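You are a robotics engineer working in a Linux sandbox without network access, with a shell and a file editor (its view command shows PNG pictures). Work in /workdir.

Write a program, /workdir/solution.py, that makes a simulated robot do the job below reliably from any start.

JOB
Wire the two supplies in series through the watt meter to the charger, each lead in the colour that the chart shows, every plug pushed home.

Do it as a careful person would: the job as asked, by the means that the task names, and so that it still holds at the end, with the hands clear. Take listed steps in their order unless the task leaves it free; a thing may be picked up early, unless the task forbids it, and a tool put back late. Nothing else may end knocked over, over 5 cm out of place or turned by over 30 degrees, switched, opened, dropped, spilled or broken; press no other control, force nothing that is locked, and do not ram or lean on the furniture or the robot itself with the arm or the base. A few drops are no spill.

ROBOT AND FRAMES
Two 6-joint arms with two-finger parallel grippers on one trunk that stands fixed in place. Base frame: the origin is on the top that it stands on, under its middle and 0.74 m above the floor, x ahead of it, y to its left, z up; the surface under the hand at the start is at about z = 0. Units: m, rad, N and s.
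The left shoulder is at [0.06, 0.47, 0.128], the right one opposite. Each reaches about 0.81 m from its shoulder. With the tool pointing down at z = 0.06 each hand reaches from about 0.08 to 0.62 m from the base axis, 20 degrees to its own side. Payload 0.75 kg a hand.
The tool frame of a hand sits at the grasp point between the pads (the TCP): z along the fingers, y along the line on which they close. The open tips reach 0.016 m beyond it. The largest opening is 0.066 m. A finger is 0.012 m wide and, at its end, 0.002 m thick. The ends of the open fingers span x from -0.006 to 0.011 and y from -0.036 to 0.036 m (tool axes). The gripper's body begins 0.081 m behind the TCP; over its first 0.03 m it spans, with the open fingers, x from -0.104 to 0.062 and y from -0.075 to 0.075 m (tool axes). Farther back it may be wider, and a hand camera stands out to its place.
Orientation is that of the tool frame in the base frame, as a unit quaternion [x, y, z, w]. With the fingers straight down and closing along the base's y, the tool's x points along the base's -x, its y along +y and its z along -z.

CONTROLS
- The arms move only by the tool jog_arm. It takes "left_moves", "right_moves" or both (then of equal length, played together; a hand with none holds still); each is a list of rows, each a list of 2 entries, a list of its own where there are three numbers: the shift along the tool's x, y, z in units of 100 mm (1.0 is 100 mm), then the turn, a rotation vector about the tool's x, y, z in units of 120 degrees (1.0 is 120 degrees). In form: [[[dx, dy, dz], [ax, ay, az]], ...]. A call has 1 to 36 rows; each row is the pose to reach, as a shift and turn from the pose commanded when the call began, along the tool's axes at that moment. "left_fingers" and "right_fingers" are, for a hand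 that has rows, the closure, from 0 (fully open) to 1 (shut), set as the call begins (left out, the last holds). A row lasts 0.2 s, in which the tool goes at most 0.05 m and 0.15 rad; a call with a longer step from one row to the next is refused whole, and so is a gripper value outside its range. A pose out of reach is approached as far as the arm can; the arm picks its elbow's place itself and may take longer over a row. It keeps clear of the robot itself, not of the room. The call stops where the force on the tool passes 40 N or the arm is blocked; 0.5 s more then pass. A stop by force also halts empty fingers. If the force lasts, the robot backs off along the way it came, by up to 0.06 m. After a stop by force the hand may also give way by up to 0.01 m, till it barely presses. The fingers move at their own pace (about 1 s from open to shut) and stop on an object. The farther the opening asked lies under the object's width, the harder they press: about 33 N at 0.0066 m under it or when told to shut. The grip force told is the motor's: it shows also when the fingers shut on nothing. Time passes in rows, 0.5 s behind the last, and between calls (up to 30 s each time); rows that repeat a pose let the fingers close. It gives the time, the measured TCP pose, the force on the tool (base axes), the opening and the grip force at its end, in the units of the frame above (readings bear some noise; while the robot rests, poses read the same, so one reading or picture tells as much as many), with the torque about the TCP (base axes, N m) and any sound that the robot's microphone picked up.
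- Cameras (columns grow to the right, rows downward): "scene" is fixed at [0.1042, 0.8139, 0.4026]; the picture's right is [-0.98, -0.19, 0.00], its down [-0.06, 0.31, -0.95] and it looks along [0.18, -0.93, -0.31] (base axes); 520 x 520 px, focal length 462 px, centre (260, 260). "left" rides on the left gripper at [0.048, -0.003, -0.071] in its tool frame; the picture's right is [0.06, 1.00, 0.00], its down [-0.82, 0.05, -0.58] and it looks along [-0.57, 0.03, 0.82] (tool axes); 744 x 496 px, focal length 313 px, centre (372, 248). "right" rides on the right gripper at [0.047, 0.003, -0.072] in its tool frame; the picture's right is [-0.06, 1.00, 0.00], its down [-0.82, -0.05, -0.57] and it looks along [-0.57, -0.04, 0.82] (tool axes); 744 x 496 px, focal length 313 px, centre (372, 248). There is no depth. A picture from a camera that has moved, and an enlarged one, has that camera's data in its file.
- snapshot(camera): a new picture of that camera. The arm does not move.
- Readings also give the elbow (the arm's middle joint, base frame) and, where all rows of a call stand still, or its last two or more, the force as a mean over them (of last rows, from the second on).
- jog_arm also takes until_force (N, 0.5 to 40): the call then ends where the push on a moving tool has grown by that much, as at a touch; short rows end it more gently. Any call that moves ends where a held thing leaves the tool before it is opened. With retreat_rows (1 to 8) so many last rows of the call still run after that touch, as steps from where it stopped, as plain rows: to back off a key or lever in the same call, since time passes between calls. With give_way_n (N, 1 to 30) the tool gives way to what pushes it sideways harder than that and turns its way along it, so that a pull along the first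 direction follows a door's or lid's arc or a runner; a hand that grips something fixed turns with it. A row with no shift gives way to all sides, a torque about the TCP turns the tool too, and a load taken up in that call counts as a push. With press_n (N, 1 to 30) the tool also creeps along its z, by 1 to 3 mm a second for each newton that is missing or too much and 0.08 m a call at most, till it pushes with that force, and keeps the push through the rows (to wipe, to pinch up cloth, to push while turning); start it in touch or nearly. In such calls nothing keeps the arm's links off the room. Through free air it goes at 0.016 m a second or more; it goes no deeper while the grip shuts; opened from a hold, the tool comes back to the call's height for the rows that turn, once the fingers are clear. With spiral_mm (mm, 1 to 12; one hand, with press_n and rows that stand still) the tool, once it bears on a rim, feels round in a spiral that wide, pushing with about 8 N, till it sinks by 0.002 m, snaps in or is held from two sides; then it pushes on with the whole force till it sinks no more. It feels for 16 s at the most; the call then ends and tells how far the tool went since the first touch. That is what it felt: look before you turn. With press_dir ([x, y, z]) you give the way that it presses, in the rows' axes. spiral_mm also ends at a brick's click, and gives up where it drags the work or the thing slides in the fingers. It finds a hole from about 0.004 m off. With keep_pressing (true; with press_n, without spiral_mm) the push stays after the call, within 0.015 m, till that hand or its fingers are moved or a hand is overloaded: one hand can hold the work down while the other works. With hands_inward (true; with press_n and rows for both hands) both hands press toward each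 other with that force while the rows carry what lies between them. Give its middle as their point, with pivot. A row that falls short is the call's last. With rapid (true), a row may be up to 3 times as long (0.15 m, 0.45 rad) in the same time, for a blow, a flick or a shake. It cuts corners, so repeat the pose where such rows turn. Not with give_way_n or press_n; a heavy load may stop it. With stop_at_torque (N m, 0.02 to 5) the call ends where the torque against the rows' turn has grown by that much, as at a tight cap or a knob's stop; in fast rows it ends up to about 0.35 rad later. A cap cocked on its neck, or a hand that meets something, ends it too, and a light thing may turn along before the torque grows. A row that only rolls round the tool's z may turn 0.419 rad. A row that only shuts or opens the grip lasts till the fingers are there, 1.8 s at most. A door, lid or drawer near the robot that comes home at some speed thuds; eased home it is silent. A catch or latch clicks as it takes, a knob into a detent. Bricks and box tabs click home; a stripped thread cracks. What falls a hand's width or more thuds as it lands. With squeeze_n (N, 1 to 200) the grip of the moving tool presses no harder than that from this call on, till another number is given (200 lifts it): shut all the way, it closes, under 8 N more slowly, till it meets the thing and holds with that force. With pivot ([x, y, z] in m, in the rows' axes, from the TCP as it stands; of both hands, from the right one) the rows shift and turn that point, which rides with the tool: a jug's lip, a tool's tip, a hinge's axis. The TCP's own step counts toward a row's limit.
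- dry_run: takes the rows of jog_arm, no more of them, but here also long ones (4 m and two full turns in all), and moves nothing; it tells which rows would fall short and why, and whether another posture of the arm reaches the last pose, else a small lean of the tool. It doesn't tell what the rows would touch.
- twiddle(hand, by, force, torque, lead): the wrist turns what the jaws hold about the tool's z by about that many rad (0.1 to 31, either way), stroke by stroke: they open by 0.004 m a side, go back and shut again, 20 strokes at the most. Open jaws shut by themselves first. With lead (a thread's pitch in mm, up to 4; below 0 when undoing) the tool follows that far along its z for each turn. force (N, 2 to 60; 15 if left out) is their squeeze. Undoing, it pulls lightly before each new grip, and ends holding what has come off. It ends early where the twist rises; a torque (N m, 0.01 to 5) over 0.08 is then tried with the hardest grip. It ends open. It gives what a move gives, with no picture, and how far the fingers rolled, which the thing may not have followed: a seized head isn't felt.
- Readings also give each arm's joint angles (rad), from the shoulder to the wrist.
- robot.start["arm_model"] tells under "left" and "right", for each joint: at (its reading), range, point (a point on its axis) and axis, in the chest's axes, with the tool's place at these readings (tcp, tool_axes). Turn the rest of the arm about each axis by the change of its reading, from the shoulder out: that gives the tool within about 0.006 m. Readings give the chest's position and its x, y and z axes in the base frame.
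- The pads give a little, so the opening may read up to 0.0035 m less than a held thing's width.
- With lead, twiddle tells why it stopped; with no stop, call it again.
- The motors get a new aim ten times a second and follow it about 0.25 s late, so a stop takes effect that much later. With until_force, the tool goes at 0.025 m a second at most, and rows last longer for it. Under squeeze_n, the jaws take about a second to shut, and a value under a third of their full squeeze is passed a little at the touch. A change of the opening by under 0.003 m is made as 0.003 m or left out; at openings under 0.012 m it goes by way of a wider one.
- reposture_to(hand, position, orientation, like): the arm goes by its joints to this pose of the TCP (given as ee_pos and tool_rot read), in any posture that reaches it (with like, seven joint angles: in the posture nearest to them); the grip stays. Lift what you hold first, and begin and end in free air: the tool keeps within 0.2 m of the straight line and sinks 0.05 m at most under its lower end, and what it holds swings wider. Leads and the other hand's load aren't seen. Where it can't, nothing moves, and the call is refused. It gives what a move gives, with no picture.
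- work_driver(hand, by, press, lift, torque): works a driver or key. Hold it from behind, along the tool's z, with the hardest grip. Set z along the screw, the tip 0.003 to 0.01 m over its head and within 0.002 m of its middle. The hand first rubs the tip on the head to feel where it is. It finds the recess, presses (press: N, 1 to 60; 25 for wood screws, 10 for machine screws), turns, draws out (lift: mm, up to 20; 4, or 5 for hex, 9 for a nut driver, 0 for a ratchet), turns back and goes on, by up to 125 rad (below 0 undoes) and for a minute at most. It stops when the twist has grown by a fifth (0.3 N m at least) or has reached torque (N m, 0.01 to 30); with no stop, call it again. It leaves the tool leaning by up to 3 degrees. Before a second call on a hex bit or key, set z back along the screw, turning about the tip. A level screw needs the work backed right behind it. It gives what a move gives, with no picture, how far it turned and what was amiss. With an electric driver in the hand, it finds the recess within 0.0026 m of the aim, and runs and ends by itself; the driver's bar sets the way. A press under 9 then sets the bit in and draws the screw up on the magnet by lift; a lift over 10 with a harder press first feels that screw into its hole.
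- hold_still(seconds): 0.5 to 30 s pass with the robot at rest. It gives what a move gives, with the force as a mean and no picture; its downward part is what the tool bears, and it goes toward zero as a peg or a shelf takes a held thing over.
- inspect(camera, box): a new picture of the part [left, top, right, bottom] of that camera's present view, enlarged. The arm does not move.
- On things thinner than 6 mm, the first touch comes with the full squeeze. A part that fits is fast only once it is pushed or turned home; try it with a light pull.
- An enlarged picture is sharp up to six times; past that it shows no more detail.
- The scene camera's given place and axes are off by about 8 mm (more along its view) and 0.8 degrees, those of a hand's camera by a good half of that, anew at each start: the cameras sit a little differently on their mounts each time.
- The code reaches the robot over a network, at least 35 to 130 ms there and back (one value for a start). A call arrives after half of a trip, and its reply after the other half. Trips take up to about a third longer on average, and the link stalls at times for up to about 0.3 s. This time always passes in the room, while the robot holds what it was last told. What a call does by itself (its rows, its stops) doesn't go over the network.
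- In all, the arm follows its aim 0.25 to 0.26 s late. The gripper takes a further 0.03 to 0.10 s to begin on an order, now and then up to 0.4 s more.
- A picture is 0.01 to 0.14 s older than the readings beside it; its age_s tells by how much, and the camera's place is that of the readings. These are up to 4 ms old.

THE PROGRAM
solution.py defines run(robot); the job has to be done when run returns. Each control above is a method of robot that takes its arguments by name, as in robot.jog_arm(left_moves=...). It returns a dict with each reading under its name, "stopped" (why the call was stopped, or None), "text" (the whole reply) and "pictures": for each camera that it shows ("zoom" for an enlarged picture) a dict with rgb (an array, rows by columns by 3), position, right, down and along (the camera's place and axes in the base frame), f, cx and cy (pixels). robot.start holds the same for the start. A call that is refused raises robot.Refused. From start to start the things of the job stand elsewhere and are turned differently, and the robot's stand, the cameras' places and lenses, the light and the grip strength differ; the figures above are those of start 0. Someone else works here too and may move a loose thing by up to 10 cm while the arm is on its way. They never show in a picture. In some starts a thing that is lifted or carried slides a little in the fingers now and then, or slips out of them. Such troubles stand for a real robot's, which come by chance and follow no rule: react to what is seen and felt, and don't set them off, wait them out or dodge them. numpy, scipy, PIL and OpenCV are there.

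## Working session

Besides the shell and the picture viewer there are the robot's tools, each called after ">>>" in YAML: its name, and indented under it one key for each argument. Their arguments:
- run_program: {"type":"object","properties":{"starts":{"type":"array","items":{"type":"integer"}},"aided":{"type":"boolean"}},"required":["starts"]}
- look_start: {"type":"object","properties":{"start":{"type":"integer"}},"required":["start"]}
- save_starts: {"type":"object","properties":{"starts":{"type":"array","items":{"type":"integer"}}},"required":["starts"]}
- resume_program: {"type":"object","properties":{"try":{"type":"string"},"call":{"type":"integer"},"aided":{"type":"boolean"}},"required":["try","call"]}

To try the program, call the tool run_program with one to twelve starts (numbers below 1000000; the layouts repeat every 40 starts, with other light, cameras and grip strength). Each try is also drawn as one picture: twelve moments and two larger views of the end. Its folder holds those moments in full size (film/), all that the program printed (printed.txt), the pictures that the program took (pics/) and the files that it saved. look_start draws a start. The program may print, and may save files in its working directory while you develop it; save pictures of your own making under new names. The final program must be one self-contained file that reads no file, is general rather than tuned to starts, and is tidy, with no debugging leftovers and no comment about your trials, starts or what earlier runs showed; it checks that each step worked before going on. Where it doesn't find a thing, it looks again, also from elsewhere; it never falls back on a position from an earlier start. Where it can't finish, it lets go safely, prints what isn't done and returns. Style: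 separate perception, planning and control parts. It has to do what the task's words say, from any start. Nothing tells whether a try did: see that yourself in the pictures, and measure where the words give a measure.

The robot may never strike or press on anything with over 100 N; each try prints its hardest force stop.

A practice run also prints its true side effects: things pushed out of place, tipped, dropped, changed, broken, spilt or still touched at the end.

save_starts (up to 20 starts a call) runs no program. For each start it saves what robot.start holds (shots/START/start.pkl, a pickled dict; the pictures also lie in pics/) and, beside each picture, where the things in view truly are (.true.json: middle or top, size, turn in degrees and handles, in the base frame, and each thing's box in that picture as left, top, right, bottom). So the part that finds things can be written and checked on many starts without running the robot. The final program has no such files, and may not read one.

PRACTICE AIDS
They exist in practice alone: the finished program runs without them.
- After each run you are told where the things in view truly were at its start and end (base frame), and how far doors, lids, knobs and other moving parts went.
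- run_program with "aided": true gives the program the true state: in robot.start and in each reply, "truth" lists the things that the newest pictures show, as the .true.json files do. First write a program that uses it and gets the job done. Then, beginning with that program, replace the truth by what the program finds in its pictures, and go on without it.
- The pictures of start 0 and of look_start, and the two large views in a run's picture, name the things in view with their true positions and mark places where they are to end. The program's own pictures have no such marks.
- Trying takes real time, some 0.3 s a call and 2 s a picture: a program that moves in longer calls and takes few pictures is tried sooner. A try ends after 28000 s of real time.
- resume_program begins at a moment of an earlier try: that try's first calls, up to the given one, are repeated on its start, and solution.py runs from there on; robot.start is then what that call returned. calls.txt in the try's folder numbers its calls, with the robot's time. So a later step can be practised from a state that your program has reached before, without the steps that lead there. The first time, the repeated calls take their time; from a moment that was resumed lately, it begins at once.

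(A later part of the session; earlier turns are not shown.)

```bash
cd /workdir; cat src/d_plug.py src/e_fingers.py src/f_calibration.py src/h_bench.py
```

```text
# ======================================================================================
# Perception: one plug's exact pose, from its outline
# ======================================================================================

def plug_parts():
    """Points on the surfaces of a plug's three convex parts: body, pin and boot."""
    angles = np.linspace(0, np.pi / 2, 6)
    octant = np.array([[np.cos(a) * np.cos(b), np.cos(a) * np.sin(b), np.sin(a)] for a in angles for b in angles])
    core = np.array([BODY_LENGTH / 2, BODY_HALF, BODY_HALF]) - BODY_ROUND
    body = np.vstack([(core + octant * BODY_ROUND) * signs for signs in itertools.product((-1, 1), repeat=3)])
    turn = np.linspace(0, 2 * np.pi, 24, endpoint=False)

    def lathe(profile):
        return np.vstack([np.column_stack([np.full(24, x), r * np.cos(turn), r * np.sin(turn)]) for x, r in profile])

    nose = [(PIN_LENGTH - PIN_ROUND * (1 - np.sin(a)), PIN_RADIUS - PIN_ROUND * (1 - np.cos(a))) for a in angles]
    return {"body": body - [BODY_LENGTH / 2, 0, 0], "pin": lathe([(0, PIN_RADIUS)] + nose),
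            "boot": lathe([(-BODY_LENGTH, BOOT_RADII[0]), (-BODY_LENGTH - BOOT_LENGTH, BOOT_RADII[1])])}


PLUG_PARTS = plug_parts()
PIN_TIP = np.array([PIN_LENGTH, 0, 0])


def plug_outline(view, plug, spacing=0.7 * MM):
    """Points on a plug's outline as the camera sees it, their outward normals, and which are pin."""
    hulls = {}
    for part, points in PLUG_PARTS.items():
        pixels = view.project(plug(points)).astype(np.float32)
        order = cv2.convexHull(pixels, returnPoints=False)[:, 0]
        hulls[part] = (points[order], pixels[order])
    margin = 0.5 * MM * view.f / plug.p[2]
    points, normals, on_pin = [], [], []
    for part, (corners, pixels) in hulls.items():
        corners, pixels = np.vstack([corners, corners[:1]]), np.vstack([pixels, pixels[:1]])
        way = np.r_[0, np.cumsum(np.linalg.norm(np.diff(pixels, axis=0), axis=1))]
        stops = np.arange(0, way[-1], spacing * view.f / plug.p[2] * (0.6 if part == "pin" else 1))
        sides = np.diff(pixels, axis=0)[np.searchsorted(way, stops, "right") - 1]
        spots = np.column_stack([np.interp(stops, way, corners[:, k]) for k in range(3)])
        others = [hull for other, (_, hull) in hulls.items() if other != part]
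        free = np.array([all(cv2.pointPolygonTest(hull, (float(u), float(v)), True) < -margin for hull in others)
                         for u, v in view.project(plug(spots))], bool)
        free &= spots[:, 0] > -BODY_LENGTH - BOOT_LENGTH + 1 * MM
        points.append(spots[free])
        normals.append(unit(sides[free] @ [[0, -1], [1, 0]]))
        on_pin.append(np.full(free.sum(), part == "pin"))
    return np.vstack(points), np.vstack(normals), np.concatenate(on_pin)


def tint(rgb, colour):
    """How strongly colours lean to a lead's colour or to the pins' brass, as a log ratio."""
    red, green, blue = np.moveaxis(np.log(np.maximum(rgb, 0) + 10), -1, 0)
    if colour == "red":
        return red - green - 0.5 * np.abs(green - blue)
    if colour == "yellow":
        return np.minimum(red, green + 0.2) - blue
    if colour == "brass":
        return red - blue
    return 5.0 - np.maximum(np.maximum(red, green), blue) - np.abs(red - blue)


def outline_edges(view, plug, colour, span):
    """Look across the model's outline for the real one.

    Returns the model's points and normals, the pixels found, which were found, and which are pin.
    """
    points, normals, on_pin = plug_outline(view, plug)
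    pixels = view.project(plug(points))
    scale = view.f / plug.p[2]
    step, side = 0.5, int(max(4, 0.9 * MM * scale))
    reach = int(max(span * scale, 2) / step)
    offsets = np.arange(-reach - side, reach + side + 1) * step
    lines = view.sample(pixels[:, None] + normals[:, None] * offsets[:, None])
    slope = np.linalg.norm(ndimage.gaussian_filter1d(lines, 1.6, axis=1, order=1), axis=2)[:, side:-side]
    smooth = ndimage.uniform_filter1d(lines, 3, axis=1)
    tints = np.where(on_pin[:, None], tint(smooth, "brass"), tint(smooth, colour))
    inside, outside = tints[:, :-2 * side], tints[:, 2 * side:]
    gate = np.clip((inside - outside - 0.12) / 0.25, 0, 1) * np.clip((inside - np.where(on_pin, 0, 0.3)[:, None]) / 0.2, 0, 1)
    nearness = 1 - 0.3 * np.linspace(-1, 1, slope.shape[1]) ** 2
    crest = (slope == ndimage.maximum_filter1d(slope, 5, axis=1))
    choice = (crest * gate * np.sqrt(slope) * nearness)[:, 1:-1].argmax(1) + 1
    rows = np.arange(len(points))
    place, height = parabola_peaks(slope[rows[:, None], choice[:, None] + [-1, 0, 1]])
    found = (height > 0.8) & (gate[rows, choice] > 0.3) & view.shows(pixels, 4)
    return points, normals, pixels + normals * ((choice + place - 1 - reach) * step)[:, None], found, on_pin


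@dataclass
class PlugFix:
    """A plug's pose in the camera's frame, and the shares of its outline that were seen there."""
    pose: Pose
    body: float
    front: float
    pin: float

    @property
    def score(self):
        return self.body + 0.5 * self.front + 0.5 * self.pin


def fit_plug(view, colour, guess, prior, covariance, spans=(3, 2, 1, 0.6, 0.5)):
    """Fit a plug's model to a picture. Poses are in the camera's frame. None if it isn't there."""
    plug, weight = guess, np.linalg.inv(covariance)
    for span in spans:
        if plug.p[2] < 0.05 or not view.shows(view.project(plug.p), -30):
            return None
        points, normals, targets, found, on_pin = outline_edges(view, plug, colour, span * MM)
        if found.sum() < 15:
            return None
        sigma = np.hypot(0.5, max(0.08, 0.3 * (span - 0.5)) * MM * view.f / plug.p[2])

        def residuals(pose):
            return ((view.project(pose(points[found])) - targets[found]) * normals[found]).sum(1) / sigma

        plug, _, weights = robust_pose_fit(residuals, plug, prior, weight, rounds=4)
    agreed = np.zeros(len(points))
    agreed[found] = weights > 0.3
    front = ~on_pin & (points[:, 0] > -BODY_ROUND)
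    return PlugFix(plug, *(agreed[part].sum() / max(part.sum(), 1) for part in (~on_pin, front, on_pin)))


def plug_covariance(plug, shifts, turns):
    """Uncertainty of a plug's pose, given along and about its own axes."""
    axes = np.kron(np.eye(2), plug.R)
    return axes @ np.diag(np.r_[shifts, turns]) ** 2 @ axes.T



# ======================================================================================
# Perception: the hand's own fingers
# ======================================================================================

def fingertip_pixel(brightness, expected, outward):
    """The corner of a dark finger's outline that sticks out farthest along `outward`."""
    half = 55
    corner = np.round(expected).astype(int) - half
    window = cv2.GaussianBlur(brightness[corner[1]:corner[1] + 2 * half, corner[0]:corner[0] + 2 * half], (0, 0), 0.8)
    window = cv2.resize(window, None, fx=4, fy=4, interpolation=cv2.INTER_CUBIC)
    root = np.round((half - outward * half * 0.9) * 4).astype(int)
    finger, behind = np.percentile(window, [8, 75])
    labels, _ = ndimage.label(ndimage.binary_opening(window < 0.55 * finger + 0.45 * behind, iterations=5))
    near_root = labels[max(root[1] - 90, 0):root[1] + 90, max(root[0] - 90, 0):root[0] + 90]
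    if behind < finger + 25 or not near_root.any():
        return None
    pixels = np.argwhere(labels == np.bincount(near_root[near_root > 0]).argmax())[:, ::-1]
    pixel = (pixels[(pixels @ outward).argmax()] + 0.5) / 4 - 0.5
    return corner + pixel + 0.7 * outward if np.abs(pixel - half).max() < half - 3 else None


def measure_mount(views, mount):
    """The camera's true pose in the tool's frame, from pictures with the fingers wide open.

    The fingers are what stays dark in all of them. None if their tips don't stand out.
    """
    view = views[0]
    brightness = np.max([other.rgb.max(2) for other in views], 0)
    corners = FINGERTIP + np.array([[0, -1, 0], [0, 1, 0]]) * FULL_OPENING / 2
    expected = view.project(mount.inverse(corners))
    inward = unit(expected.mean(0) - expected)
    ahead = unit(expected.mean(0) - view.project(mount.inverse(FINGERTIP - [0.01, 0, 0])))
    pixels = [fingertip_pixel(brightness, pixel, unit(way + 1.3 * ahead)) for pixel, way in zip(expected, inward)]
    if any(pixel is None for pixel in pixels):
        return None
    weight = np.diag(1 / np.r_[[6 * MM] * 3, [0.5 * DEG] * 3] ** 2)
    measured, _, agreed = robust_pose_fit(
        lambda pose: (view.project(pose.inverse(corners)) - pixels).ravel() / 0.7, mount, mount, weight, rounds=12)
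    return measured if agreed.min() > 0.3 and np.linalg.norm(measured.p - mount.p) < 0.022 else None


def past_fingers(view, points):
    """Which points, given in the camera's frame, are surely not hidden by the fingers."""
    eye, rays = view.mount.p, points @ view.mount.R.T
    depth = np.maximum(rays[..., 2], 1e-6)
    across = eye[0] + rays[..., 0] * (FINGERTIP[2] - eye[2]) / depth
    share = np.minimum((FINGERTIP[0] + 0.008 - eye[0]) / np.minimum(rays[..., 0], -1e-6), (FINGERTIP[2] - eye[2]) / depth)
    deepest = np.minimum((-0.012 - eye[0]) / np.minimum(rays[..., 0], -1e-6), (FINGERTIP[2] - eye[2]) / depth)
    sideways = np.maximum(*(np.abs(eye[1] + rays[..., 1] * part) for part in (share, deepest)))
    return (across > FINGERTIP[0] + 1.2 * MM) | (sideways < view.opening / 2 - 1 * MM)


# ======================================================================================
# Perception: where the hands and the rig truly are
# ======================================================================================

JOINT_OFFSETS = np.array([0.8, 0.6, 0.7, 1.8, 1.5, 2.4]) * DEG


class Calibration:
    """A Kalman filter, fed by pictures of the sockets.

    For each arm it holds six joint offsets and a small twist of the tool; then the rig's x, y, yaw.
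    """

    def __init__(self, chains):
        self.chains = chains
        self.slots = {side: slice(12 * k, 12 * k + 12) for k, side in enumerate(chains)}
        spread = np.r_[np.tile(np.r_[JOINT_OFFSETS, [1 * MM] * 3, [0.6 * DEG] * 3], len(chains)), 0, 0, 0]
        self.state, self.covariance = np.zeros(len(spread)), np.diag(spread ** 2)

    @property
    def rig(self):
        return Pose.flat(*self.state[-3:])

    def suppose_rig(self, place, spread):
        """Forget what is known of the rig's (x, y, yaw) and start from this guess."""
        self.state[-3:] = place
        self.covariance[-3:], self.covariance[:, -3:] = 0, 0
        self.loosen_rig(spread)

    def loosen_rig(self, spread):
        self.covariance[-3:, -3:] += np.diag(spread) ** 2

    def tool(self, side, angles, state=None):
        """The true pose of a tool whose motors read these angles."""
        own = (self.state if state is None else state)[self.slots[side]]
        return self.chains[side].forward(angles + own[:6]) @ Pose(own[6:9], rotation(own[9:]))

    def angles(self, side, tool, near):
        """What the motors have to read for the tool to be truly at this pose. None if out of reach."""
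        own = self.state[self.slots[side]]
        angles = self.chains[side].inverse(tool @ Pose(own[6:9], rotation(own[9:])).inverse, near + own[:6])
        return None if angles is None else angles - own[:6]

    def forecast(self, view):
        """A view's camera in the rig's frame, and how its twist depends on the state."""
        def camera(state):
            return Pose.flat(*state[-3:]).inverse @ self.tool(view.side, view.angles, state) @ view.mount

        expected = camera(self.state)
        steps = np.eye(len(self.state)) * 1e-6
        return expected, np.column_stack([camera(self.state + step).twist_from(expected) / 1e-6 for step in steps])

    def locate(self, view):
        """Measure a view's camera against the sockets, without learning from it."""
        expected, slopes = self.forecast(view)
        slack = np.diag([2 * MM] * 3 + [0.5 * DEG] * 3) ** 2
        return locate_panel(view, expected, slopes @ self.covariance @ slopes.T + slack)

    def learn(self, view, fix):
        """Take in a measured camera pose. Its turn about the row of sockets is the least sure."""
        orbit = np.r_[np.cross([0, 1, 0], fix.camera.p - [0, 0, SOCKET_HEIGHT]), 0, 1, 0]
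        orbit *= 2.5 * DEG * np.linalg.norm(orbit[:3])
        noise = np.diag([0.8 * MM] * 3 + [0.2 * DEG] * 3) ** 2 + np.outer(orbit, orbit)
        weight = fix.information @ np.linalg.inv(np.eye(6) + noise @ fix.information)
        before = self.state.copy()
        for _ in range(3):
            expected, slopes = self.forecast(view)
            spread = self.covariance @ slopes.T
            gain = spread @ weight @ np.linalg.inv(np.eye(6) + slopes @ spread @ weight)
            self.state = before + gain @ (fix.camera.twist_from(expected) + slopes @ (self.state - before))
        self.covariance -= gain @ spread.T
        self.covariance = (self.covariance + self.covariance.T) / 2


class Bench:
    """What lies where, from maps of the mat and from the record of the sockets that are filled.

    `leads` gives for each unfinished link the loose plugs of the lead that it is to get.
    """

    def __init__(self, maps, rig, links, filled):
        self.maps, self.rig = maps, rig
        self.seated = {name: Plug(colour, rig @ Pose(socket_point(name)), 1.0)
                       for link, colour in links.items() for name in link if name in filled}
        self.loose, self.leads, self.sure = [], {}, True
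        for colour in COLOURS:
            open_links = [link for link in links if links[link] == colour and not filled.issuperset(link)]
            begun = {self.seated[name]: link for link in open_links for name in link if name in filled}
            plugs = self.best_plugs(colour, 2 * len(open_links) - len(begun))
            self.loose += plugs
            self.sure &= len(plugs) + len(begun) == 2 * len(open_links) and all(plug.score > 0.7 for plug in plugs)
            fresh = [link for link in open_links if filled.isdisjoint(link)]
            leads = self.pair_up(list(begun) + plugs) if len(open_links) > 1 else [list(begun) + plugs]
            for lead in sorted(filter(None, leads), key=lambda lead: -np.mean([plug.middle[1] for plug in lead])):
                if lead[0] in begun:
                    self.leads[begun[lead[0]]] = [plug for plug in lead if plug not in begun]
                elif fresh:
                    self.leads[fresh.pop(0)] = lead

    def best_plugs(self, colour, count):
        """The likeliest loose plugs of a colour, each taken from the map that shows it best."""
        sightings = []
        for mat in self.maps if count else []:
            for plug in find_plugs(mat, colour):
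                plug.score -= 0.6 * np.clip(1 - mat.bare_share(plug.middle) / 0.35, 0, 1)
                plug.score -= 0.3 * np.linalg.norm(plug.middle[:2] - mat.eye[:2])
                if plug.score > 0.5 and not any(
                        other.colour == colour and np.linalg.norm(plug.middle[:2] - mat.apparent(other.middle)) < 0.018
                        for other in self.seated.values()):
                    sightings.append(plug)
        plugs = []
        for plug in sorted(sightings, key=lambda plug: -plug.score):
            distance, same = min(((np.linalg.norm(plug.middle - other.middle), other) for other in plugs
                                  if plug.mat not in other.sightings), key=lambda entry: entry[0], default=(1.0, None))
            if distance > 0.026:
                plugs.append(same := plug)
            same.sightings[plug.mat] = plug
        return plugs[:count]

    def cable_costs(self, plug, others):
        """For each of the others, how unlikely it is that one cable joins it to this plug."""
        costs = np.full(len(others), 12.0)
        for mat in self.maps:
            first, *ends = (one.sightings.get(mat, one) for one in [plug] + others)
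            start = mat.apparent(first.tail)
            if mat.sample(mat.seen, start[None])[0] > 0.5:
                ends = np.array([[*end.tail[:2], end.pose.yaw] for end in ends])
                traces = trace_cable(mat, plug.colour, start, first.pose.yaw + np.pi, ends)
                costs = np.minimum(costs, [cost for cost, _ in traces])
        return costs + [10 * np.linalg.norm(other.tail - plug.tail) for other in others]

    def pair_up(self, plugs):
        """Sort the four plugs of one colour, or those of them that were found, into their two leads."""
        costs = {}
        for first, plug in enumerate(plugs[:-1]):
            for second, cost in enumerate(self.cable_costs(plug, plugs[first + 1:]), first + 1):
                costs[first, second] = cost + 100 * (plugs[second] in self.seated.values())
        note("cable costs", plugs[0].colour, {k: round(float(v), 1) for k, v in costs.items()})
        pairings = [((0, 1), (2, 3)), ((0, 2), (1, 3)), ((0, 3), (1, 2))]
        totals = [sum(costs.get(pair, 8.0) for pair in pairs) for pairs in pairings]
        self.sure &= sorted(totals)[1] > min(totals) + 3
        return [[plugs[index] for index in pair if index < len(plugs)] for pair in pairings[np.argmin(totals)]]

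    def map_over(self, point):
        return min(self.maps, key=lambda mat: np.linalg.norm(mat.eye[:2] - point[:2]))


def plug_from_close(view, rig, plug, reach):
    """A loose plug's exact pose from a picture taken near by. None if it isn't within `reach`."""
    guesses = [plug.pose]
    if reach > 6 * MM:
        for found in find_plugs(MatMap([view], rig, plug.middle, (0.06, 0.06)), plug.colour):
            if np.linalg.norm(found.middle - plug.middle) < reach:
                turned = abs(wrap(found.pose.yaw - plug.pose.yaw)) > np.pi / 2
                guesses += [found.pose] + [found.pose @ Pose.flat(-BODY_LENGTH, 0, np.pi)] * int(turned)
    fixes = []
    for guess in guesses:
        guess = view.camera.inverse @ guess
        spread = plug_covariance(guess, [6 * MM, 6 * MM, 2.5 * MM], [12 * DEG, 6 * DEG, 12 * DEG])
        fixes.append(fit_plug(view, plug.colour, guess, guess, spread, spans=(4, 3, 2, 1, 0.6, 0.5)))
    note("close fits", [fix and np.round([fix.body, fix.front, fix.pin], 2).tolist() for fix in fixes])
    best = max(filter(None, fixes), key=lambda fix: fix.score, default=None)
    if best is None or best.score < 0.6:
        return None
    found = Plug(plug.colour, view.camera @ best.pose, best.score)
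    return found if np.linalg.norm(found.middle - plug.middle) < reach + 5 * MM else None


def plug_in_hand(view, colour, held):
    """The pose of a held plug in the tool's frame, starting from where it last was. None if unseen."""
    best = None
    for slide, tilt in ((0, 0), (-5, 0), (5, 0), (0, -15), (0, 15), (-10, 0), (0, -30), (0, 30)):
        about = Pose([-BODY_LENGTH / 2, 0, 0])
        guess = view.mount.inverse @ held @ about @ Pose([slide * MM, 0, 0], rotation([0, tilt * DEG, 0])) @ about.inverse
        spread = plug_covariance(guess, [4 * MM, 1.5 * MM, 3 * MM], [3 * DEG, 8 * DEG, 2 * DEG])
        fix = fit_plug(view, colour, guess, guess, spread)
        if fix and (best is None or fix.score > best.score + 0.03):
            best = fix
        if best and best.score > 1.3:
            break
    note("in hand", best and np.round([best.body, best.front, best.pin], 2).tolist())
    return view.mount @ best.pose if best and best.score > 0.5 else None
```

```bash
cd /workdir; cat src/g_mat.py src/k_plan.py
```

```text
# ======================================================================================
# Perception: plugs and cables on the mat
# ======================================================================================

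COLOURS = ("black", "red", "yellow")
# What the leads' colours look like, relative to the mat's.
RED_ON_MAT, YELLOW_ON_MAT = np.array([1.45, 0.33, 0.30]), np.array([1.55, 1.12, 0.32])
ROBOT_FEET = [((0.0, 0.0), 0.052), ((0.06, 0.47), 0.112), ((0.06, -0.47), 0.112)]


def behind_rig(rig, eye, points):
    """Which points on the bench lie under the rig or are hidden by it."""
    eye, points = rig.inverse(eye), rig.inverse(points)
    hidden = np.zeros(points.shape[:-1], bool)
    for height, half_width in [(0.0, RIG_HALF_WIDTH), (0.016, RIG_HALF_WIDTH)] + [(z, BOX_HALF_WIDTH) for z in (0.03, 0.05, 0.075)]:
        crossing = points + (eye - points) * ((height - points[..., 2:]) / (eye[2] - points[..., 2:]))
        hidden |= (crossing[..., 0] > -0.004) & (np.abs(crossing[..., 1]) < half_width + 0.002)
    return hidden


def colour_shares(image, seen):
    """How much of each place black, red and yellow cover, with the mat as the reference."""
    coarse, known = image[::4, ::4], seen[::4, ::4]
    blueness = coarse[..., 2] / (coarse[..., 0] + 10)
    mat = np.median(coarse[known & (blueness >= np.percentile(blueness[known], 45))], 0)
    bare, red, yellow = np.moveaxis(image / mat @ np.linalg.inv([np.ones(3), RED_ON_MAT, YELLOW_ON_MAT]), -1, 0)
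    total = np.maximum(bare + red + yellow, 0.05)
    level = np.where(seen, cv2.blur(total, (3, 3)), 0).astype(np.float32)
    light = np.clip(cv2.morphologyEx(level, cv2.MORPH_CLOSE, cv2.getStructuringElement(cv2.MORPH_ELLIPSE, (27, 27))), 0.62, 1.1)
    vivid = (np.maximum(red, 0) + np.maximum(yellow, 0)) / total
    black = np.clip((0.8 - total / light) / 0.22, 0, 1) * np.clip(2.6 - 4 * vivid, 0, 1)
    shares = np.stack([black] + [(part - 0.04) / np.maximum(total, 0.6 * light) / 0.8 for part in (red, yellow)])
    return (np.clip(shares, 0, 1) * seen).astype(np.float32)


class MatMap:
    """The mat seen from above, a millimetre to a cell, put together from views of one place."""

    def __init__(self, views, rig, middle, half_size):
        self.origin = np.subtract(middle[:2], half_size)
        self.eye = views[0].camera.p
        x, y = np.meshgrid(*(np.arange(round(2 * half / MM)) * MM for half in half_size), indexing="ij")
        points = np.stack([x + self.origin[0], y + self.origin[1], np.full_like(x, BODY_HALF)], -1)
        clear = np.all([np.hypot(points[..., 0] - a, points[..., 1] - b) > r for (a, b), r in ROBOT_FEET], 0)
        self.shares, self.seen = np.zeros((3, *x.shape), np.float32), np.zeros(x.shape, bool)
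        for view in views:
            local = view.camera.inverse(points)
            pixels = view.project(local)
            seen = clear & view.shows(pixels) & past_fingers(view, local) & ~behind_rig(rig, view.camera.p, points)
            if seen[::4, ::4].sum() > 50:
                self.shares = np.maximum(self.shares, colour_shares(view.sample(pixels), seen))
                self.seen |= seen

    def sample(self, layer, points):
        """A layer's values at an array of (x, y) places; zero outside the map."""
        cells = ((np.reshape(points, (-1, points.shape[-2], 2)) - self.origin) / MM)[..., ::-1].astype(np.float32)
        return cv2.remap(layer.astype(np.float32, copy=False), cells, None, cv2.INTER_LINEAR).reshape(points.shape[:-1])

    def share(self, colour):
        return self.shares[COLOURS.index(colour)]

    def apparent(self, point):
        """Where a point above the mat appears in the map."""
        return (self.eye + (point - self.eye) * (self.eye[2] - BODY_HALF) / (self.eye[2] - point[2]))[:2]

    def clutter(self, pose, points, but=None):
        """How much of these places of a frame cables and plugs cover, one colour left out if asked."""
        places = pose.p[:2] + points @ pose.R[:2, :2].T
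        shares = np.max([self.sample(self.share(colour), places) for colour in COLOURS if colour != but], 0)
        return np.clip(2 * shares - 0.8, 0, 1).mean()

    def bare_share(self, point):
        """How much of what is seen round a point is bare mat."""
        around = point[:2] + np.mgrid[-30:31:3, -30:31:3].reshape(2, -1).T * MM
        bare = self.sample(self.seen & (self.shares.sum(0) < 0.2), around)
        return bare.sum() / max(self.sample(self.seen, around).sum(), 1.0)


@dataclass(eq=False)
class Plug:
    """A plug and its pose in the base frame, how well it was seen, and in which map.

    The maps differ by some millimetres, so its sightings in the others are kept as well.
    """
    colour: str
    pose: Pose
    score: float
    mat: MatMap = None
    sightings: dict = field(default_factory=dict)

    @property
    def middle(self):
        return self.pose([-BODY_LENGTH / 2, 0, 0])

    @property
    def tail(self):
        return self.pose([-BODY_LENGTH - BOOT_LENGTH - 2 * MM, 0, 0])


def patch(along, across):
    """Points (x, y) of a plug's frame, from lists in millimetres; both sides of its axis."""
    return np.array([(x, side * y) for x in along for y in across for side in (-1, 1)]) * MM


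PLUG_PATCHES = {
    "flanks": patch(np.linspace(-26, -4, 9), [4.3]), "spine": patch(np.linspace(-27, -3, 9), [1.5]),
    "left": np.abs(patch(np.linspace(-27, -3, 7), [9.5])) * [-1, 1], "right": np.abs(patch(np.linspace(-27, -3, 7), [9.5])) * [-1, -1],
    "shoulders": patch([4, 7], [5.0]), "hips": patch([-36, -39], [6.5]),
    "boot": patch([-32, -35], [1.5]), "cable": patch([-40, -43, -46], [0.3]),
    "pin": patch([5, 8, 11, 14], [0.3]), "beside pin": patch([7, 11, 15], [5.0]), "beyond": patch([22, 25, 28], [0.3]),
}


def plug_scores(mat, colour, places, yaws):
    """How much like a plug of this colour the map looks, at rows of places and yaws."""
    turns = np.stack([np.cos(yaws), np.sin(yaws), -np.sin(yaws), np.cos(yaws)], -1).reshape(-1, 2, 2)

    def mean(layer, name):
        return mat.sample(layer, places[:, None] + PLUG_PATCHES[name] @ turns).mean(1)

    own = {name: mean(mat.share(colour), name) for name in PLUG_PATCHES}
    body = 0.65 * own["flanks"] + 0.35 * own["spine"]
    edges = 0.2 * (own["left"] + own["right"]) + 0.25 * own["shoulders"] + 0.2 * own["hips"]
    brass = np.clip(3 * (mean(mat.share("yellow"), "pin") - mean(mat.share("yellow"), "beside pin")), 0, 1)
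    ends = 0.15 * own["boot"] + 0.1 * own["cable"] + 0.1 * brass - 0.1 * own["beyond"] - 0.1 * own["pin"]
    return body - edges + ends * body


def find_plugs(mat, colour):
    """Things of one colour that look like plugs, the best first."""
    filled = cv2.blur(mat.share(colour), (7, 7))
    cells = np.argwhere((filled[::2, ::2] > 0.6) & (cv2.blur(mat.share(colour), (41, 41))[::2, ::2] < 0.62))[:6000] * 2
    if not len(cells):
        return []
    yaws = np.arange(0, 360, 15) * DEG
    middles = mat.origin + cells * MM
    fronts = BODY_LENGTH / 2 * np.column_stack([np.cos(yaws), np.sin(yaws)])
    scores = np.array([plug_scores(mat, colour, middles + front, np.full(len(cells), yaw)) for yaw, front in zip(yaws, fronts)])
    best, turn = scores.max(0), scores.argmax(0)
    plugs = []
    while best.max() > 0.45 and len(plugs) < 10:
        guess = np.r_[middles[best.argmax()], yaws[turn[best.argmax()]]]
        for reach in (1.0, 0.5, 0.25):
            trials = guess + reach * np.array(list(itertools.product([-2 * MM, 0, 2 * MM], [-2 * MM, 0, 2 * MM], [-0.12, 0, 0.12])))
            fronts = BODY_LENGTH / 2 * np.column_stack([np.cos(trials[:, 2]), np.sin(trials[:, 2])])
            scores = plug_scores(mat, colour, trials[:, :2] + fronts, trials[:, 2])
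            guess, front = trials[scores.argmax()], fronts[scores.argmax()]
        plugs.append(Plug(colour, Pose.flat(*(guess[:2] + front), guess[2], BODY_HALF), float(scores.max()), mat))
        local = (middles - guess[:2]) @ plugs[-1].pose.R[:2, :2]
        best[(np.abs(local[:, 0]) < 0.026) & (np.abs(local[:, 1]) < 0.009)] = 0
        best[best.argmax()] *= np.linalg.norm(middles[best.argmax()] - guess[:2]) > 0.008
    return plugs


def trace_cable(mat, colour, start, heading, ends):
    """Follow a cable from `start` by a beam search.

    `ends` are rows of (x, y, heading on arrival). Returns for each the cost of the best way
    there, which is about the centimetres of it that no cable is seen on, and that way.
    """
    step = 5 * MM
    layer = mat.share(colour)
    hidden = np.maximum(np.delete(mat.shares, COLOURS.index(colour), 0).max(0), ~mat.seen)
    bends = np.array([-0.6, -0.36, -0.2, -0.08, 0, 0.08, 0.2, 0.36, 0.6])
    ways = (start + np.array([-3, -1.5, 0, 1.5, 3])[:, None] * MM * [-np.sin(heading), np.cos(heading)])[:, None]
    headings, costs = np.full(len(ways), heading), np.zeros(len(ways))
    results = [(np.inf, None)] * len(ends)
    for count in range(1, int(1.25 * CABLE_LENGTH / step)):
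        turned = (headings[:, None] + bends).ravel()
        ahead = np.column_stack([np.cos(turned), np.sin(turned)])
        places = np.repeat(ways[:, -1], len(bends), 0) + step * ahead
        side = ahead[:, ::-1] * [-5.5 * MM, 5.5 * MM]
        probes = np.stack([places, places - step / 2 * ahead, places + side, places - side], 1)
        values = mat.sample(layer, probes)
        on_cable = np.clip(1.7 * values[:, :2].mean(1) - 0.8 * values[:, 2:].min(1), 0, 1)
        on_cable = np.maximum(on_cable, 0.55 * mat.sample(hidden, probes[:, :2]).mean(1))
        totals = (costs[:, None] + 2.5 * bends ** 2).ravel() + 0.5 * (1 - on_cable)
        order = np.argsort(totals)
        cells = np.column_stack([places[order] / (2.5 * MM), wrap(turned[order]) / 0.2]).round().astype(int)
        keep = order[np.sort(np.unique(cells @ [1_000_000, 100, 1], return_index=True)[1])[:900]]
        ways = np.concatenate([ways[keep // len(bends)], places[keep, None]], 1)
        headings, costs = turned[keep], totals[keep]
        length_cost = (max(abs(count * step - TRACED_LENGTH) - 0.015, 0) / 0.02) ** 2 * 0.5
        for index, end in enumerate(ends):
            arrivals = costs + length_cost + ((ways[:, -1] - end[:2]) ** 2).sum(1) / (8 * MM) ** 2 + 2 * wrap(headings - end[2]) ** 2
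            if arrivals.min() < results[index][0]:
                results[index] = (arrivals.min(), ways[arrivals.argmin()])
    return results


# ======================================================================================
# Planning
# ======================================================================================

GRIP_POINT = FINGERTIP - [4.5 * MM, 0, 4.5 * MM]  # The spot between the pads that a plug's axis passes.


@dataclass
class Grip:
    """A way to hold a plug: how far behind its front, the hand's angles to it, and the opening before."""
    behind: float = 18 * MM
    pitch: float = 15 * DEG
    roll: float = 0.0
    yaw: float = 0.0
    opening: float = 0.028

    @property
    def awkwardness(self):
        return (abs(self.behind - Grip.behind) / 0.03 + abs(self.pitch - Grip.pitch) + 1.5 * abs(self.roll)
                + 2 * abs(self.yaw) + (Grip.opening - self.opening) / 0.04)

    def tool(self, plug):
        """The tool's pose for a plug at this pose, which may be rolled or a little tipped."""
        place = plug([-self.behind, 0, 0])
        place[2] = max(place[2], BODY_HALF)
        tip = np.arcsin(plug.R[2, 0])
        axes = hand_axes(plug.yaw + self.yaw, self.pitch + (tip if abs(tip) > 12 * DEG else 0), self.roll)
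        return Pose(place - axes @ GRIP_POINT, axes)


GRIPS = sorted((Grip(behind * MM, pitch * DEG, roll * DEG, yaw * DEG, opening)
                for behind in (12, 15, 18, 21, 24) for pitch in (0, 15, 27)
                for roll, yaw in ((0, 0), (-12, 0), (12, 0), (-24, 0), (24, 0), (0, -12), (0, 12))
                for opening in (0.028, 0.021)), key=lambda grip: grip.awkwardness)


@dataclass
class Step:
    """Take a plug, and either push it into a socket or lay it down at a spot."""
    cost: float
    hand: "Hand"
    plug: Plug
    grip: Grip
    socket: str = None
    spot: Pose = None


def hand_outline(opening):
    """Points on the fingers, the gripper's body and the camera, in the tool's frame."""
    fingers = [[0.003 + front * (0.006 + 0.12 * up), side * (opening / 2 + outer * min(0.003 + 0.43 * up, 0.04)), FINGERTIP[2] - up]
               for up in np.arange(0, 0.095, 0.008) for front in (-1, 1) for side in (-1, 1) for outer in (0, 0.5, 1)]
    body = [[x, y, -0.081] for x in np.linspace(-0.104, 0.062, 5) for y in np.linspace(-0.075, 0.075, 5)]
    return np.array(fingers + body + [[0.07, y, -0.055] for y in (-0.025, 0.025)])


def box_distances(points, low, high):
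    return np.linalg.norm(np.maximum(np.maximum(low - points, points - high), 0), axis=-1)


def clearance(bench, tool, opening):
    """The least distance from the hand to the rig, to the plugs in it and to the robot's feet."""
    points = tool(hand_outline(opening))
    local = bench.rig.inverse(points)
    distances = [box_distances(local, [0, -BOX_HALF_WIDTH, 0], [RIG_DEPTH, BOX_HALF_WIDTH, RIG_HEIGHT]),
                 box_distances(local, [-0.004, -RIG_HALF_WIDTH, 0], [RIG_DEPTH, RIG_HALF_WIDTH, 0.014])]
    distances += [box_distances(local - socket_point(name), [-BODY_LENGTH - 0.006, -BODY_HALF, -BODY_HALF],
                                [0, BODY_HALF, BODY_HALF]) for name in bench.seated]
    distances += [np.linalg.norm(points[:, :2] - middle, axis=1) - 0.6 * radius for middle, radius in ROBOT_FEET]
    return min(values.min() for values in distances)


def upright(held):
    """A held plug's pose in the tool's frame, rolled about its axis to lie square to the pads."""
    along = held.R[:, 0]
    across = unit([0, 1, 0] - along * along[1])
    return Pose(held.p, np.column_stack([along, across, np.cross(along, across)]))


def before_socket(rig, name, gap, height=0.0):
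    """A plug's pose with its pin's tip `gap` before a socket's mouth."""
    return rig @ Pose(socket_point(name) + [-PIN_LENGTH - gap, 0, height])


class Planner:
    """Chooses the next step. It remembers the grips that didn't work."""

    def __init__(self, hands, links):
        self.hands, self.links, self.missed = hands, links, []

    def next_step(self, bench):
        """The cheapest step; a link that is begun comes first. None if there is none."""
        steps = []
        for link, plugs in bench.leads.items():
            sockets = [name for name in link if name not in bench.seated]
            link_cost = self.covering(bench, link) if len(sockets) == 2 else -4.0
            for plug, hand in itertools.product(plugs, self.hands):
                cost, grip = self.best_grip(bench, hand, plug)
                for socket in sockets if grip else []:
                    step = self.step_to(bench, hand, plug, grip, socket, link)
                    if step:
                        step.cost += link_cost + cost + sum(
                            self.tangling(bench, plug, mate, socket, link) for mate in plugs if mate is not plug)
                        steps.append(step)
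        return min(steps, key=lambda step: step.cost, default=None)

    @staticmethod
    def covering(bench, link):
        """A cost for the other leads' plugs that this link's cable will hang over."""
        left, right = (socket_point(name)[1] for name in link)
        turn = np.linspace(0, np.pi, 40)
        sweep = 0.15 - 0.32 * (left - right)
        cable = bench.rig(np.column_stack([-BODY_LENGTH - sweep * np.sin(turn),
                                           (left + right + (left - right) * np.cos(turn)) / 2, 0 * turn]))
        return sum(0.8 * np.exp(-(np.linalg.norm((cable - plug.middle)[:, :2], axis=1).min() / 0.02) ** 2)
                   for plug in bench.loose if plug not in bench.leads[link])

    @staticmethod
    def tangling(bench, plug, mate, socket, link):
        """A cost for taking a lead's first plug towards its mate or across it."""
        side = 1 if plug.middle[1] > mate.middle[1] else -1
        spread = side * (bench.rig(socket_point(socket))[1] - mate.middle[1])
        return 10 * np.clip(0.08 - spread, 0, 0.15) + 1.5 * ((socket == link[0]) != (side > 0))

    def best_grip(self, bench, hand, plug):
        """The cost of the best grip that this hand can reach, and that grip."""
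        best = (np.inf, None)
        if not hand.near(plug.middle):
            return best
        for grip in GRIPS:
            if grip.awkwardness >= best[0]:
                break
            tool = grip.tool(plug.pose)
            room = clearance(bench, tool, grip.opening)
            cost = grip.awkwardness + self.crowding(plug, grip) + max(0.0, 1 - room / 0.012) ** 2 * 2
            cost += sum(0.2 * (np.linalg.norm(tool.p - other.p) < 0.02)
                        + 0.8 * np.exp(-(np.linalg.norm(tool.twist_from(other) * np.repeat([1, 0.02], 3)) / 0.004) ** 2)
                        for other in self.missed)
            if room > 2 * MM and cost < best[0] and hand.reaches(tool, tool.shifted([0, 0, 0.07])):
                best = (cost, grip)
        return best

    @staticmethod
    def crowding(plug, grip):
        """A cost for what the fingers would come down on or sweep up, and for what lies over the plug."""
        along = -grip.behind / MM + np.array([-6, -3, 0, 3, 6])
        swept = patch(along, np.arange(11, grip.opening / 2 / MM + 4.6, 1.5))
        over = patch(np.linspace(-60, 0, 21), [0, 3])
        return 10 * plug.mat.clutter(plug.pose, swept) + 3 * plug.mat.clutter(plug.pose, over, but=plug.colour)

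    def serves(self, bench, hand, socket):
        """Whether a hand can push a plug into this socket, with some reach to spare."""
        return hand.reaches(*(Grip().tool(before_socket(bench.rig, socket, gap, height)).shifted([0, -0.008 * hand.sign, 0])
                              for gap, height in ((-0.035, 0), (0.03, 0.06))))

    def step_to(self, bench, hand, plug, grip, socket, link):
        """The step that brings a plug to a socket, or else to where the other hand can take it over."""
        if self.serves(bench, hand, socket):
            stretch = max(0.0, 0.05 - hand.sign * bench.rig(socket_point(socket))[1])
            return Step(2 * stretch, hand, plug, grip, socket=socket)
        spots = [Pose.flat(x, y, bench.rig.yaw, BODY_HALF) for x in bench.rig.p[0] - np.arange(0.06, 0.2, 0.015)
                 for y in -hand.sign * np.arange(-0.02, 0.07, 0.01)]
        anchors = [bench.seated[name].tail for name in link if name in bench.seated]

        def cost(spot):
            clutter = bench.map_over(spot.p).clutter(spot, patch(np.arange(-45, 20, 4), [0, 4, 8, 12, 16, 20]))
            return (8 * clutter + 3 * abs(spot.p[0] - bench.rig.p[0] + 0.1) + 3 * hand.sign * spot.p[1]
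                    + sum(30 * max(0.0, np.linalg.norm(spot.p - anchor) - 0.2) for anchor in anchors))

        for spot in sorted(spots, key=cost):
            if all(other.reaches(Grip().tool(spot), Grip().tool(spot).shifted([0, -0.01 * other.sign, 0.07])) for other in self.hands):
                return Step(1.0 + cost(spot), hand, plug, grip, spot=spot)
        return None

    def brace(self, rig, helper, socket):
        """Where the idle hand can press the rig down, near this socket but clear of the other hand."""
        for y, height in sorted(RIG_TOPS, key=lambda top: helper.sign * top[0]):
            axes = hand_axes(rig.yaw, 20 * DEG, -helper.sign * 25 * DEG)
            tool = Pose(rig([0.016, y, height]) - axes @ [0, 0, FINGERTIP[2]], axes)
            if helper.sign * (y - socket_point(socket)[1]) > 0.155 and helper.reaches(tool, tool.shifted([0, 0, 0.08])):
                return tool
        return None
```

```bash
cd /workdir; cat src/m_arm.py
```

```text
# ======================================================================================
# Control: one arm and its hand
# ======================================================================================

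JOINT_STIFFNESS = np.array([105.0, 265.0, 225.0, 92.0, 92.0, 10.0])
JOINT_FRICTION = np.array([5.5, 9.5, 7.5, 3.5, 3.5, 5.0]) * 1e-3


class Setback(Exception):
    """A step didn't work; the job goes on with a new look at the bench."""


class Link:
    """The robot's controls. Keeps the newest readings and counts the snaps that were heard."""

    def __init__(self, robot):
        self.robot, self.start, self.reading, self.snaps = robot, robot.start, robot.start, 0

    def call(self, control, **arguments):
        try:
            reply = getattr(self.robot, control)(**arguments)
        except self.robot.Refused as refusal:
            raise Setback(f"{control} was refused: {refusal}") from refusal
        self.snaps += any(sound in str(reply.get("heard")) for sound in ("snap", "click"))
        if "left_ee_pos" in reply:
            self.reading = reply
        return reply


class Arm:
    """Moves one arm. Poses and angles are those that its motors read.

    Each joint trails its command by a droop plus a friction band. Both are learnt as the arm
    moves and are commanded on top.
    """

    def __init__(self, robot, side, chain):
        self.robot, self.side, self.chain = robot, side, chain
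        self.ways = np.zeros(6)
        self.command = self.pose
        self.lag = np.column_stack([np.zeros(6), JOINT_FRICTION])
        self.lag_covariance = np.array([np.diag([4e-3, 0.3 * band]) ** 2 for band in JOINT_FRICTION])

    def told(self, name):
        return self.robot.reading[f"{self.side}_{name}"]

    @property
    def pose(self):
        return Pose(self.told("ee_pos"), Rotation.from_quat(self.told("tool_rot")).as_matrix())

    @property
    def angles(self):
        return self.angles_at(self.pose)

    def angles_at(self, pose):
        counted = np.array(self.told("joint angles"))[JOINTS]
        exact = self.chain.inverse(pose, counted)
        return counted if exact is None else exact

    def jog(self, poses, opening=None, **options):
        """Play commanded poses as rows. False if the robot stopped short of the last."""
        for first in range(0, len(poses), 36):
            batch = poses[first:first + 36]
            steps = [self.command.inverse @ pose for pose in batch]
            options[f"{self.side}_moves"] = [
                [(step.p / 0.1).tolist(), (rotation_vector(step.R) / (120 * DEG)).tolist()] for step in steps]
            if opening is not None:
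                options[f"{self.side}_fingers"] = float(np.clip(1 - opening / FULL_OPENING, 0, 1))
            reply = self.robot.call("jog_arm", **options)
            astray = np.linalg.norm(self.pose.p - batch[-1].p) > 0.07
            if reply["stopped"] or "short by" in reply["text"] or astray:
                self.command = self.pose
                return False
            self.command = batch[-1]
        return True

    def grip(self, opening):
        self.jog([self.command] * 3, opening)

    def line(self, start, end, speed):
        """Joint angles, one set a row, that take the tool along a straight line."""
        first, last = self.chain.forward(start), self.chain.forward(end)
        turn = max(np.linalg.norm(last.twist_from(first)[3:]), abs((end - start)[5] - (end - start)[0]))
        count = int(max(1, np.ceil(np.linalg.norm(last.p - first.p) / speed), np.ceil(turn / 0.125)))
        rows = []
        for share in np.arange(1, count + 1) / count:
            blend = start + (end - start) * share
            straight = self.chain.inverse(Pose(first.p + (last.p - first.p) * share, self.chain.forward(blend).R), blend)
            rows.append(straight if self.chain.allows(straight, 0.03) else blend)
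        return rows

    def follow(self, rows, opening=None, **options):
        """Command rows of joint angles, splitting any step that is too long for one row."""
        poses = [self.command]
        for pose in map(self.chain.forward, rows):
            start, twist = poses[-1], pose.twist_from(poses[-1])
            count = int(max(np.linalg.norm(twist[:3]) / 0.048, np.linalg.norm(twist[3:]) / 0.144)) + 1
            poses += [start.moved(twist * k / count) for k in range(1, count + 1)]
        return self.jog(poses[1:], opening, **options)

    def move(self, stops, speed, opening=None):
        """Go through a list of joint angles along straight lines. False if it fell short."""
        rows = [self.angles]
        for stop in stops:
            rows += self.line(rows[-1], stop, speed)
        droop, band = self.lag.T
        ways, pushed = np.zeros(6), []
        for before, after in zip(rows, rows[1:]):
            ways = np.where(np.abs(after - before) > min(1.5e-3, 0.03 / len(rows)), np.sign(after - before), ways)
            pushed.append(after + droop + band * ways)
        self.ways = np.zeros(6)
        if not self.follow(pushed + [pushed[-1]] * 2 + [rows[-1] + droop], opening):
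            return False
        self.learn_lag(pushed[-1] - self.angles, ways, rows[-1] - rows[0])
        return True

    def creep(self, goal):
        """Close in on joint angles near by. A joint that goes on the same way keeps its present lag."""
        before = self.angles
        droop, band = self.lag.T
        ways = np.where(np.abs(goal - before) > 3e-4, np.sign(goal - before), self.ways)
        lag = np.where(ways == self.ways, self.angles_at(self.command) - before, droop + band * ways)
        self.ways = ways
        return self.follow([goal + lag] * 2)

    def push(self, goal, lag, point, force):
        """Bear on something at a point of the tool, with a force given in the base frame."""
        torques = self.chain.jacobian(goal, self.chain.forward(goal)(point))[:3].T @ force
        first, last = self.angles_at(self.command), goal + lag + torques / JOINT_STIFFNESS
        count = 2 + int(np.linalg.norm(self.chain.forward(last).p - self.command.p) / 0.006)
        return self.follow([first + (last - first) * share for share in np.arange(1, count + 1) / count] + [last] * 2)

    def relax(self):
        """Stay in place without bearing on anything."""
        self.ways = np.zeros(6)
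        self.push(self.angles, self.lag[:, 0], np.zeros(3), np.zeros(3))

    def learn_lag(self, lags, ways, travel):
        """One Kalman step for each joint's droop and friction band."""
        for joint, (lag, covariance) in enumerate(zip(self.lag, self.lag_covariance)):
            covariance += np.diag([0.006, 0.001]) ** 2 * min(np.abs(travel).max(), 0.5) + np.eye(2) * 2e-4 ** 2
            if ways[joint]:
                row = np.array([1.0, ways[joint]])
                gain = covariance @ row / (row @ covariance @ row + 1.5e-3 ** 2)
                lag += gain * np.clip(lags[joint] - row @ lag, -0.012, 0.012)
                covariance -= np.outer(gain, row @ covariance)
            lag[1] = np.clip(lag[1], 0.0, 2.5 * JOINT_FRICTION[joint])

    def feel_in(self, direction, force, width):
        """Press along a direction of the base frame, feeling round for a hole."""
        self.jog([self.command] * 10, press_n=force, spiral_mm=width / MM,
                 press_dir=(self.command.R.T @ direction).tolist())
        self.command = self.pose


class Hand:
    """An arm with its fingers and camera. Poses are true ones, as far as the calibration knows."""

    def __init__(self, robot, side, calibration):
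        self.robot, self.side, self.calibration = robot, side, calibration
        self.sign = 1 if side == "left" else -1
        self.arm = Arm(robot, side, calibration.chains[side])
        self.lens = View(robot.start["pictures"][side])
        self.mount = self.told_mount = self.arm.pose.inverse @ self.lens.read
        self.home = self.arm.angles

    @property
    def pose(self):
        return self.calibration.tool(self.side, self.arm.angles)

    @property
    def opening(self):
        return self.arm.told("opening")

    def posture(self, pose):
        """Joint angles that put the tool at a pose. None if it is out of reach."""
        seed = self.home.copy()
        seed[5] += self.sign * (pose @ Pose(R=hand_axes(0, 0))).yaw
        angles = self.calibration.angles(self.side, pose, seed)
        if angles is not None:
            angles[5] = wrap(angles[5])
        return angles if self.arm.chain.allows(angles) else None

    def near(self, point):
        """Whether a point is close enough to the shoulder to be worth trying."""
        return np.linalg.norm(point[:2] - self.arm.chain.points[0, :2]) < 0.7

    def reaches(self, *poses):
        return all(self.posture(pose) is not None for pose in poses)

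    def needed(self, pose):
        angles = self.posture(pose)
        if angles is None:
            raise Setback(f"a pose is out of the {self.side} arm's reach")
        return angles

    def go(self, *poses, speed=0.04, opening=None):
        """Move through poses; the last has to be reached."""
        stops = [self.posture(pose) for pose in poses[:-1]] + [self.needed(poses[-1])]
        if not self.arm.move([stop for stop in stops if stop is not None], speed, opening):
            raise Setback(f"the {self.side} arm was stopped")

    def behind_camera(self, place, axes):
        """The tool's pose, with these axes, that has the camera at this place."""
        return Pose(place - axes @ self.told_mount.p, axes)

    def look(self, points=None):
        """A picture, enlarged to the part that holds these points if any are given."""
        if points is None:
            picture = self.robot.call("snapshot", camera=self.side)["pictures"][self.side]
        else:
            size = np.array(self.lens.rgb.shape[1::-1])
            pixels = np.clip(self.lens.project((self.pose @ self.mount).inverse(points)), 0, size)
            half = np.maximum(np.ptp(pixels, axis=0) / 2, 50)
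            middle = np.clip((pixels.min(0) + pixels.max(0)) / 2, half, size - half)
            box = np.round(np.r_[middle - half, middle + half]).astype(int).tolist()
            picture = self.robot.call("inspect", camera=self.side, box=box)["pictures"]["zoom"]
        view = View(picture)
        view.side, view.opening = self.side, self.opening
        view.angles = self.arm.angles_at(view.read @ self.told_mount.inverse)
        return self.placed(view)

    def placed(self, view):
        """The view with its camera's true pose by the present calibration."""
        view.mount = self.mount
        view.camera = self.calibration.tool(self.side, view.angles) @ self.mount
        return view
```

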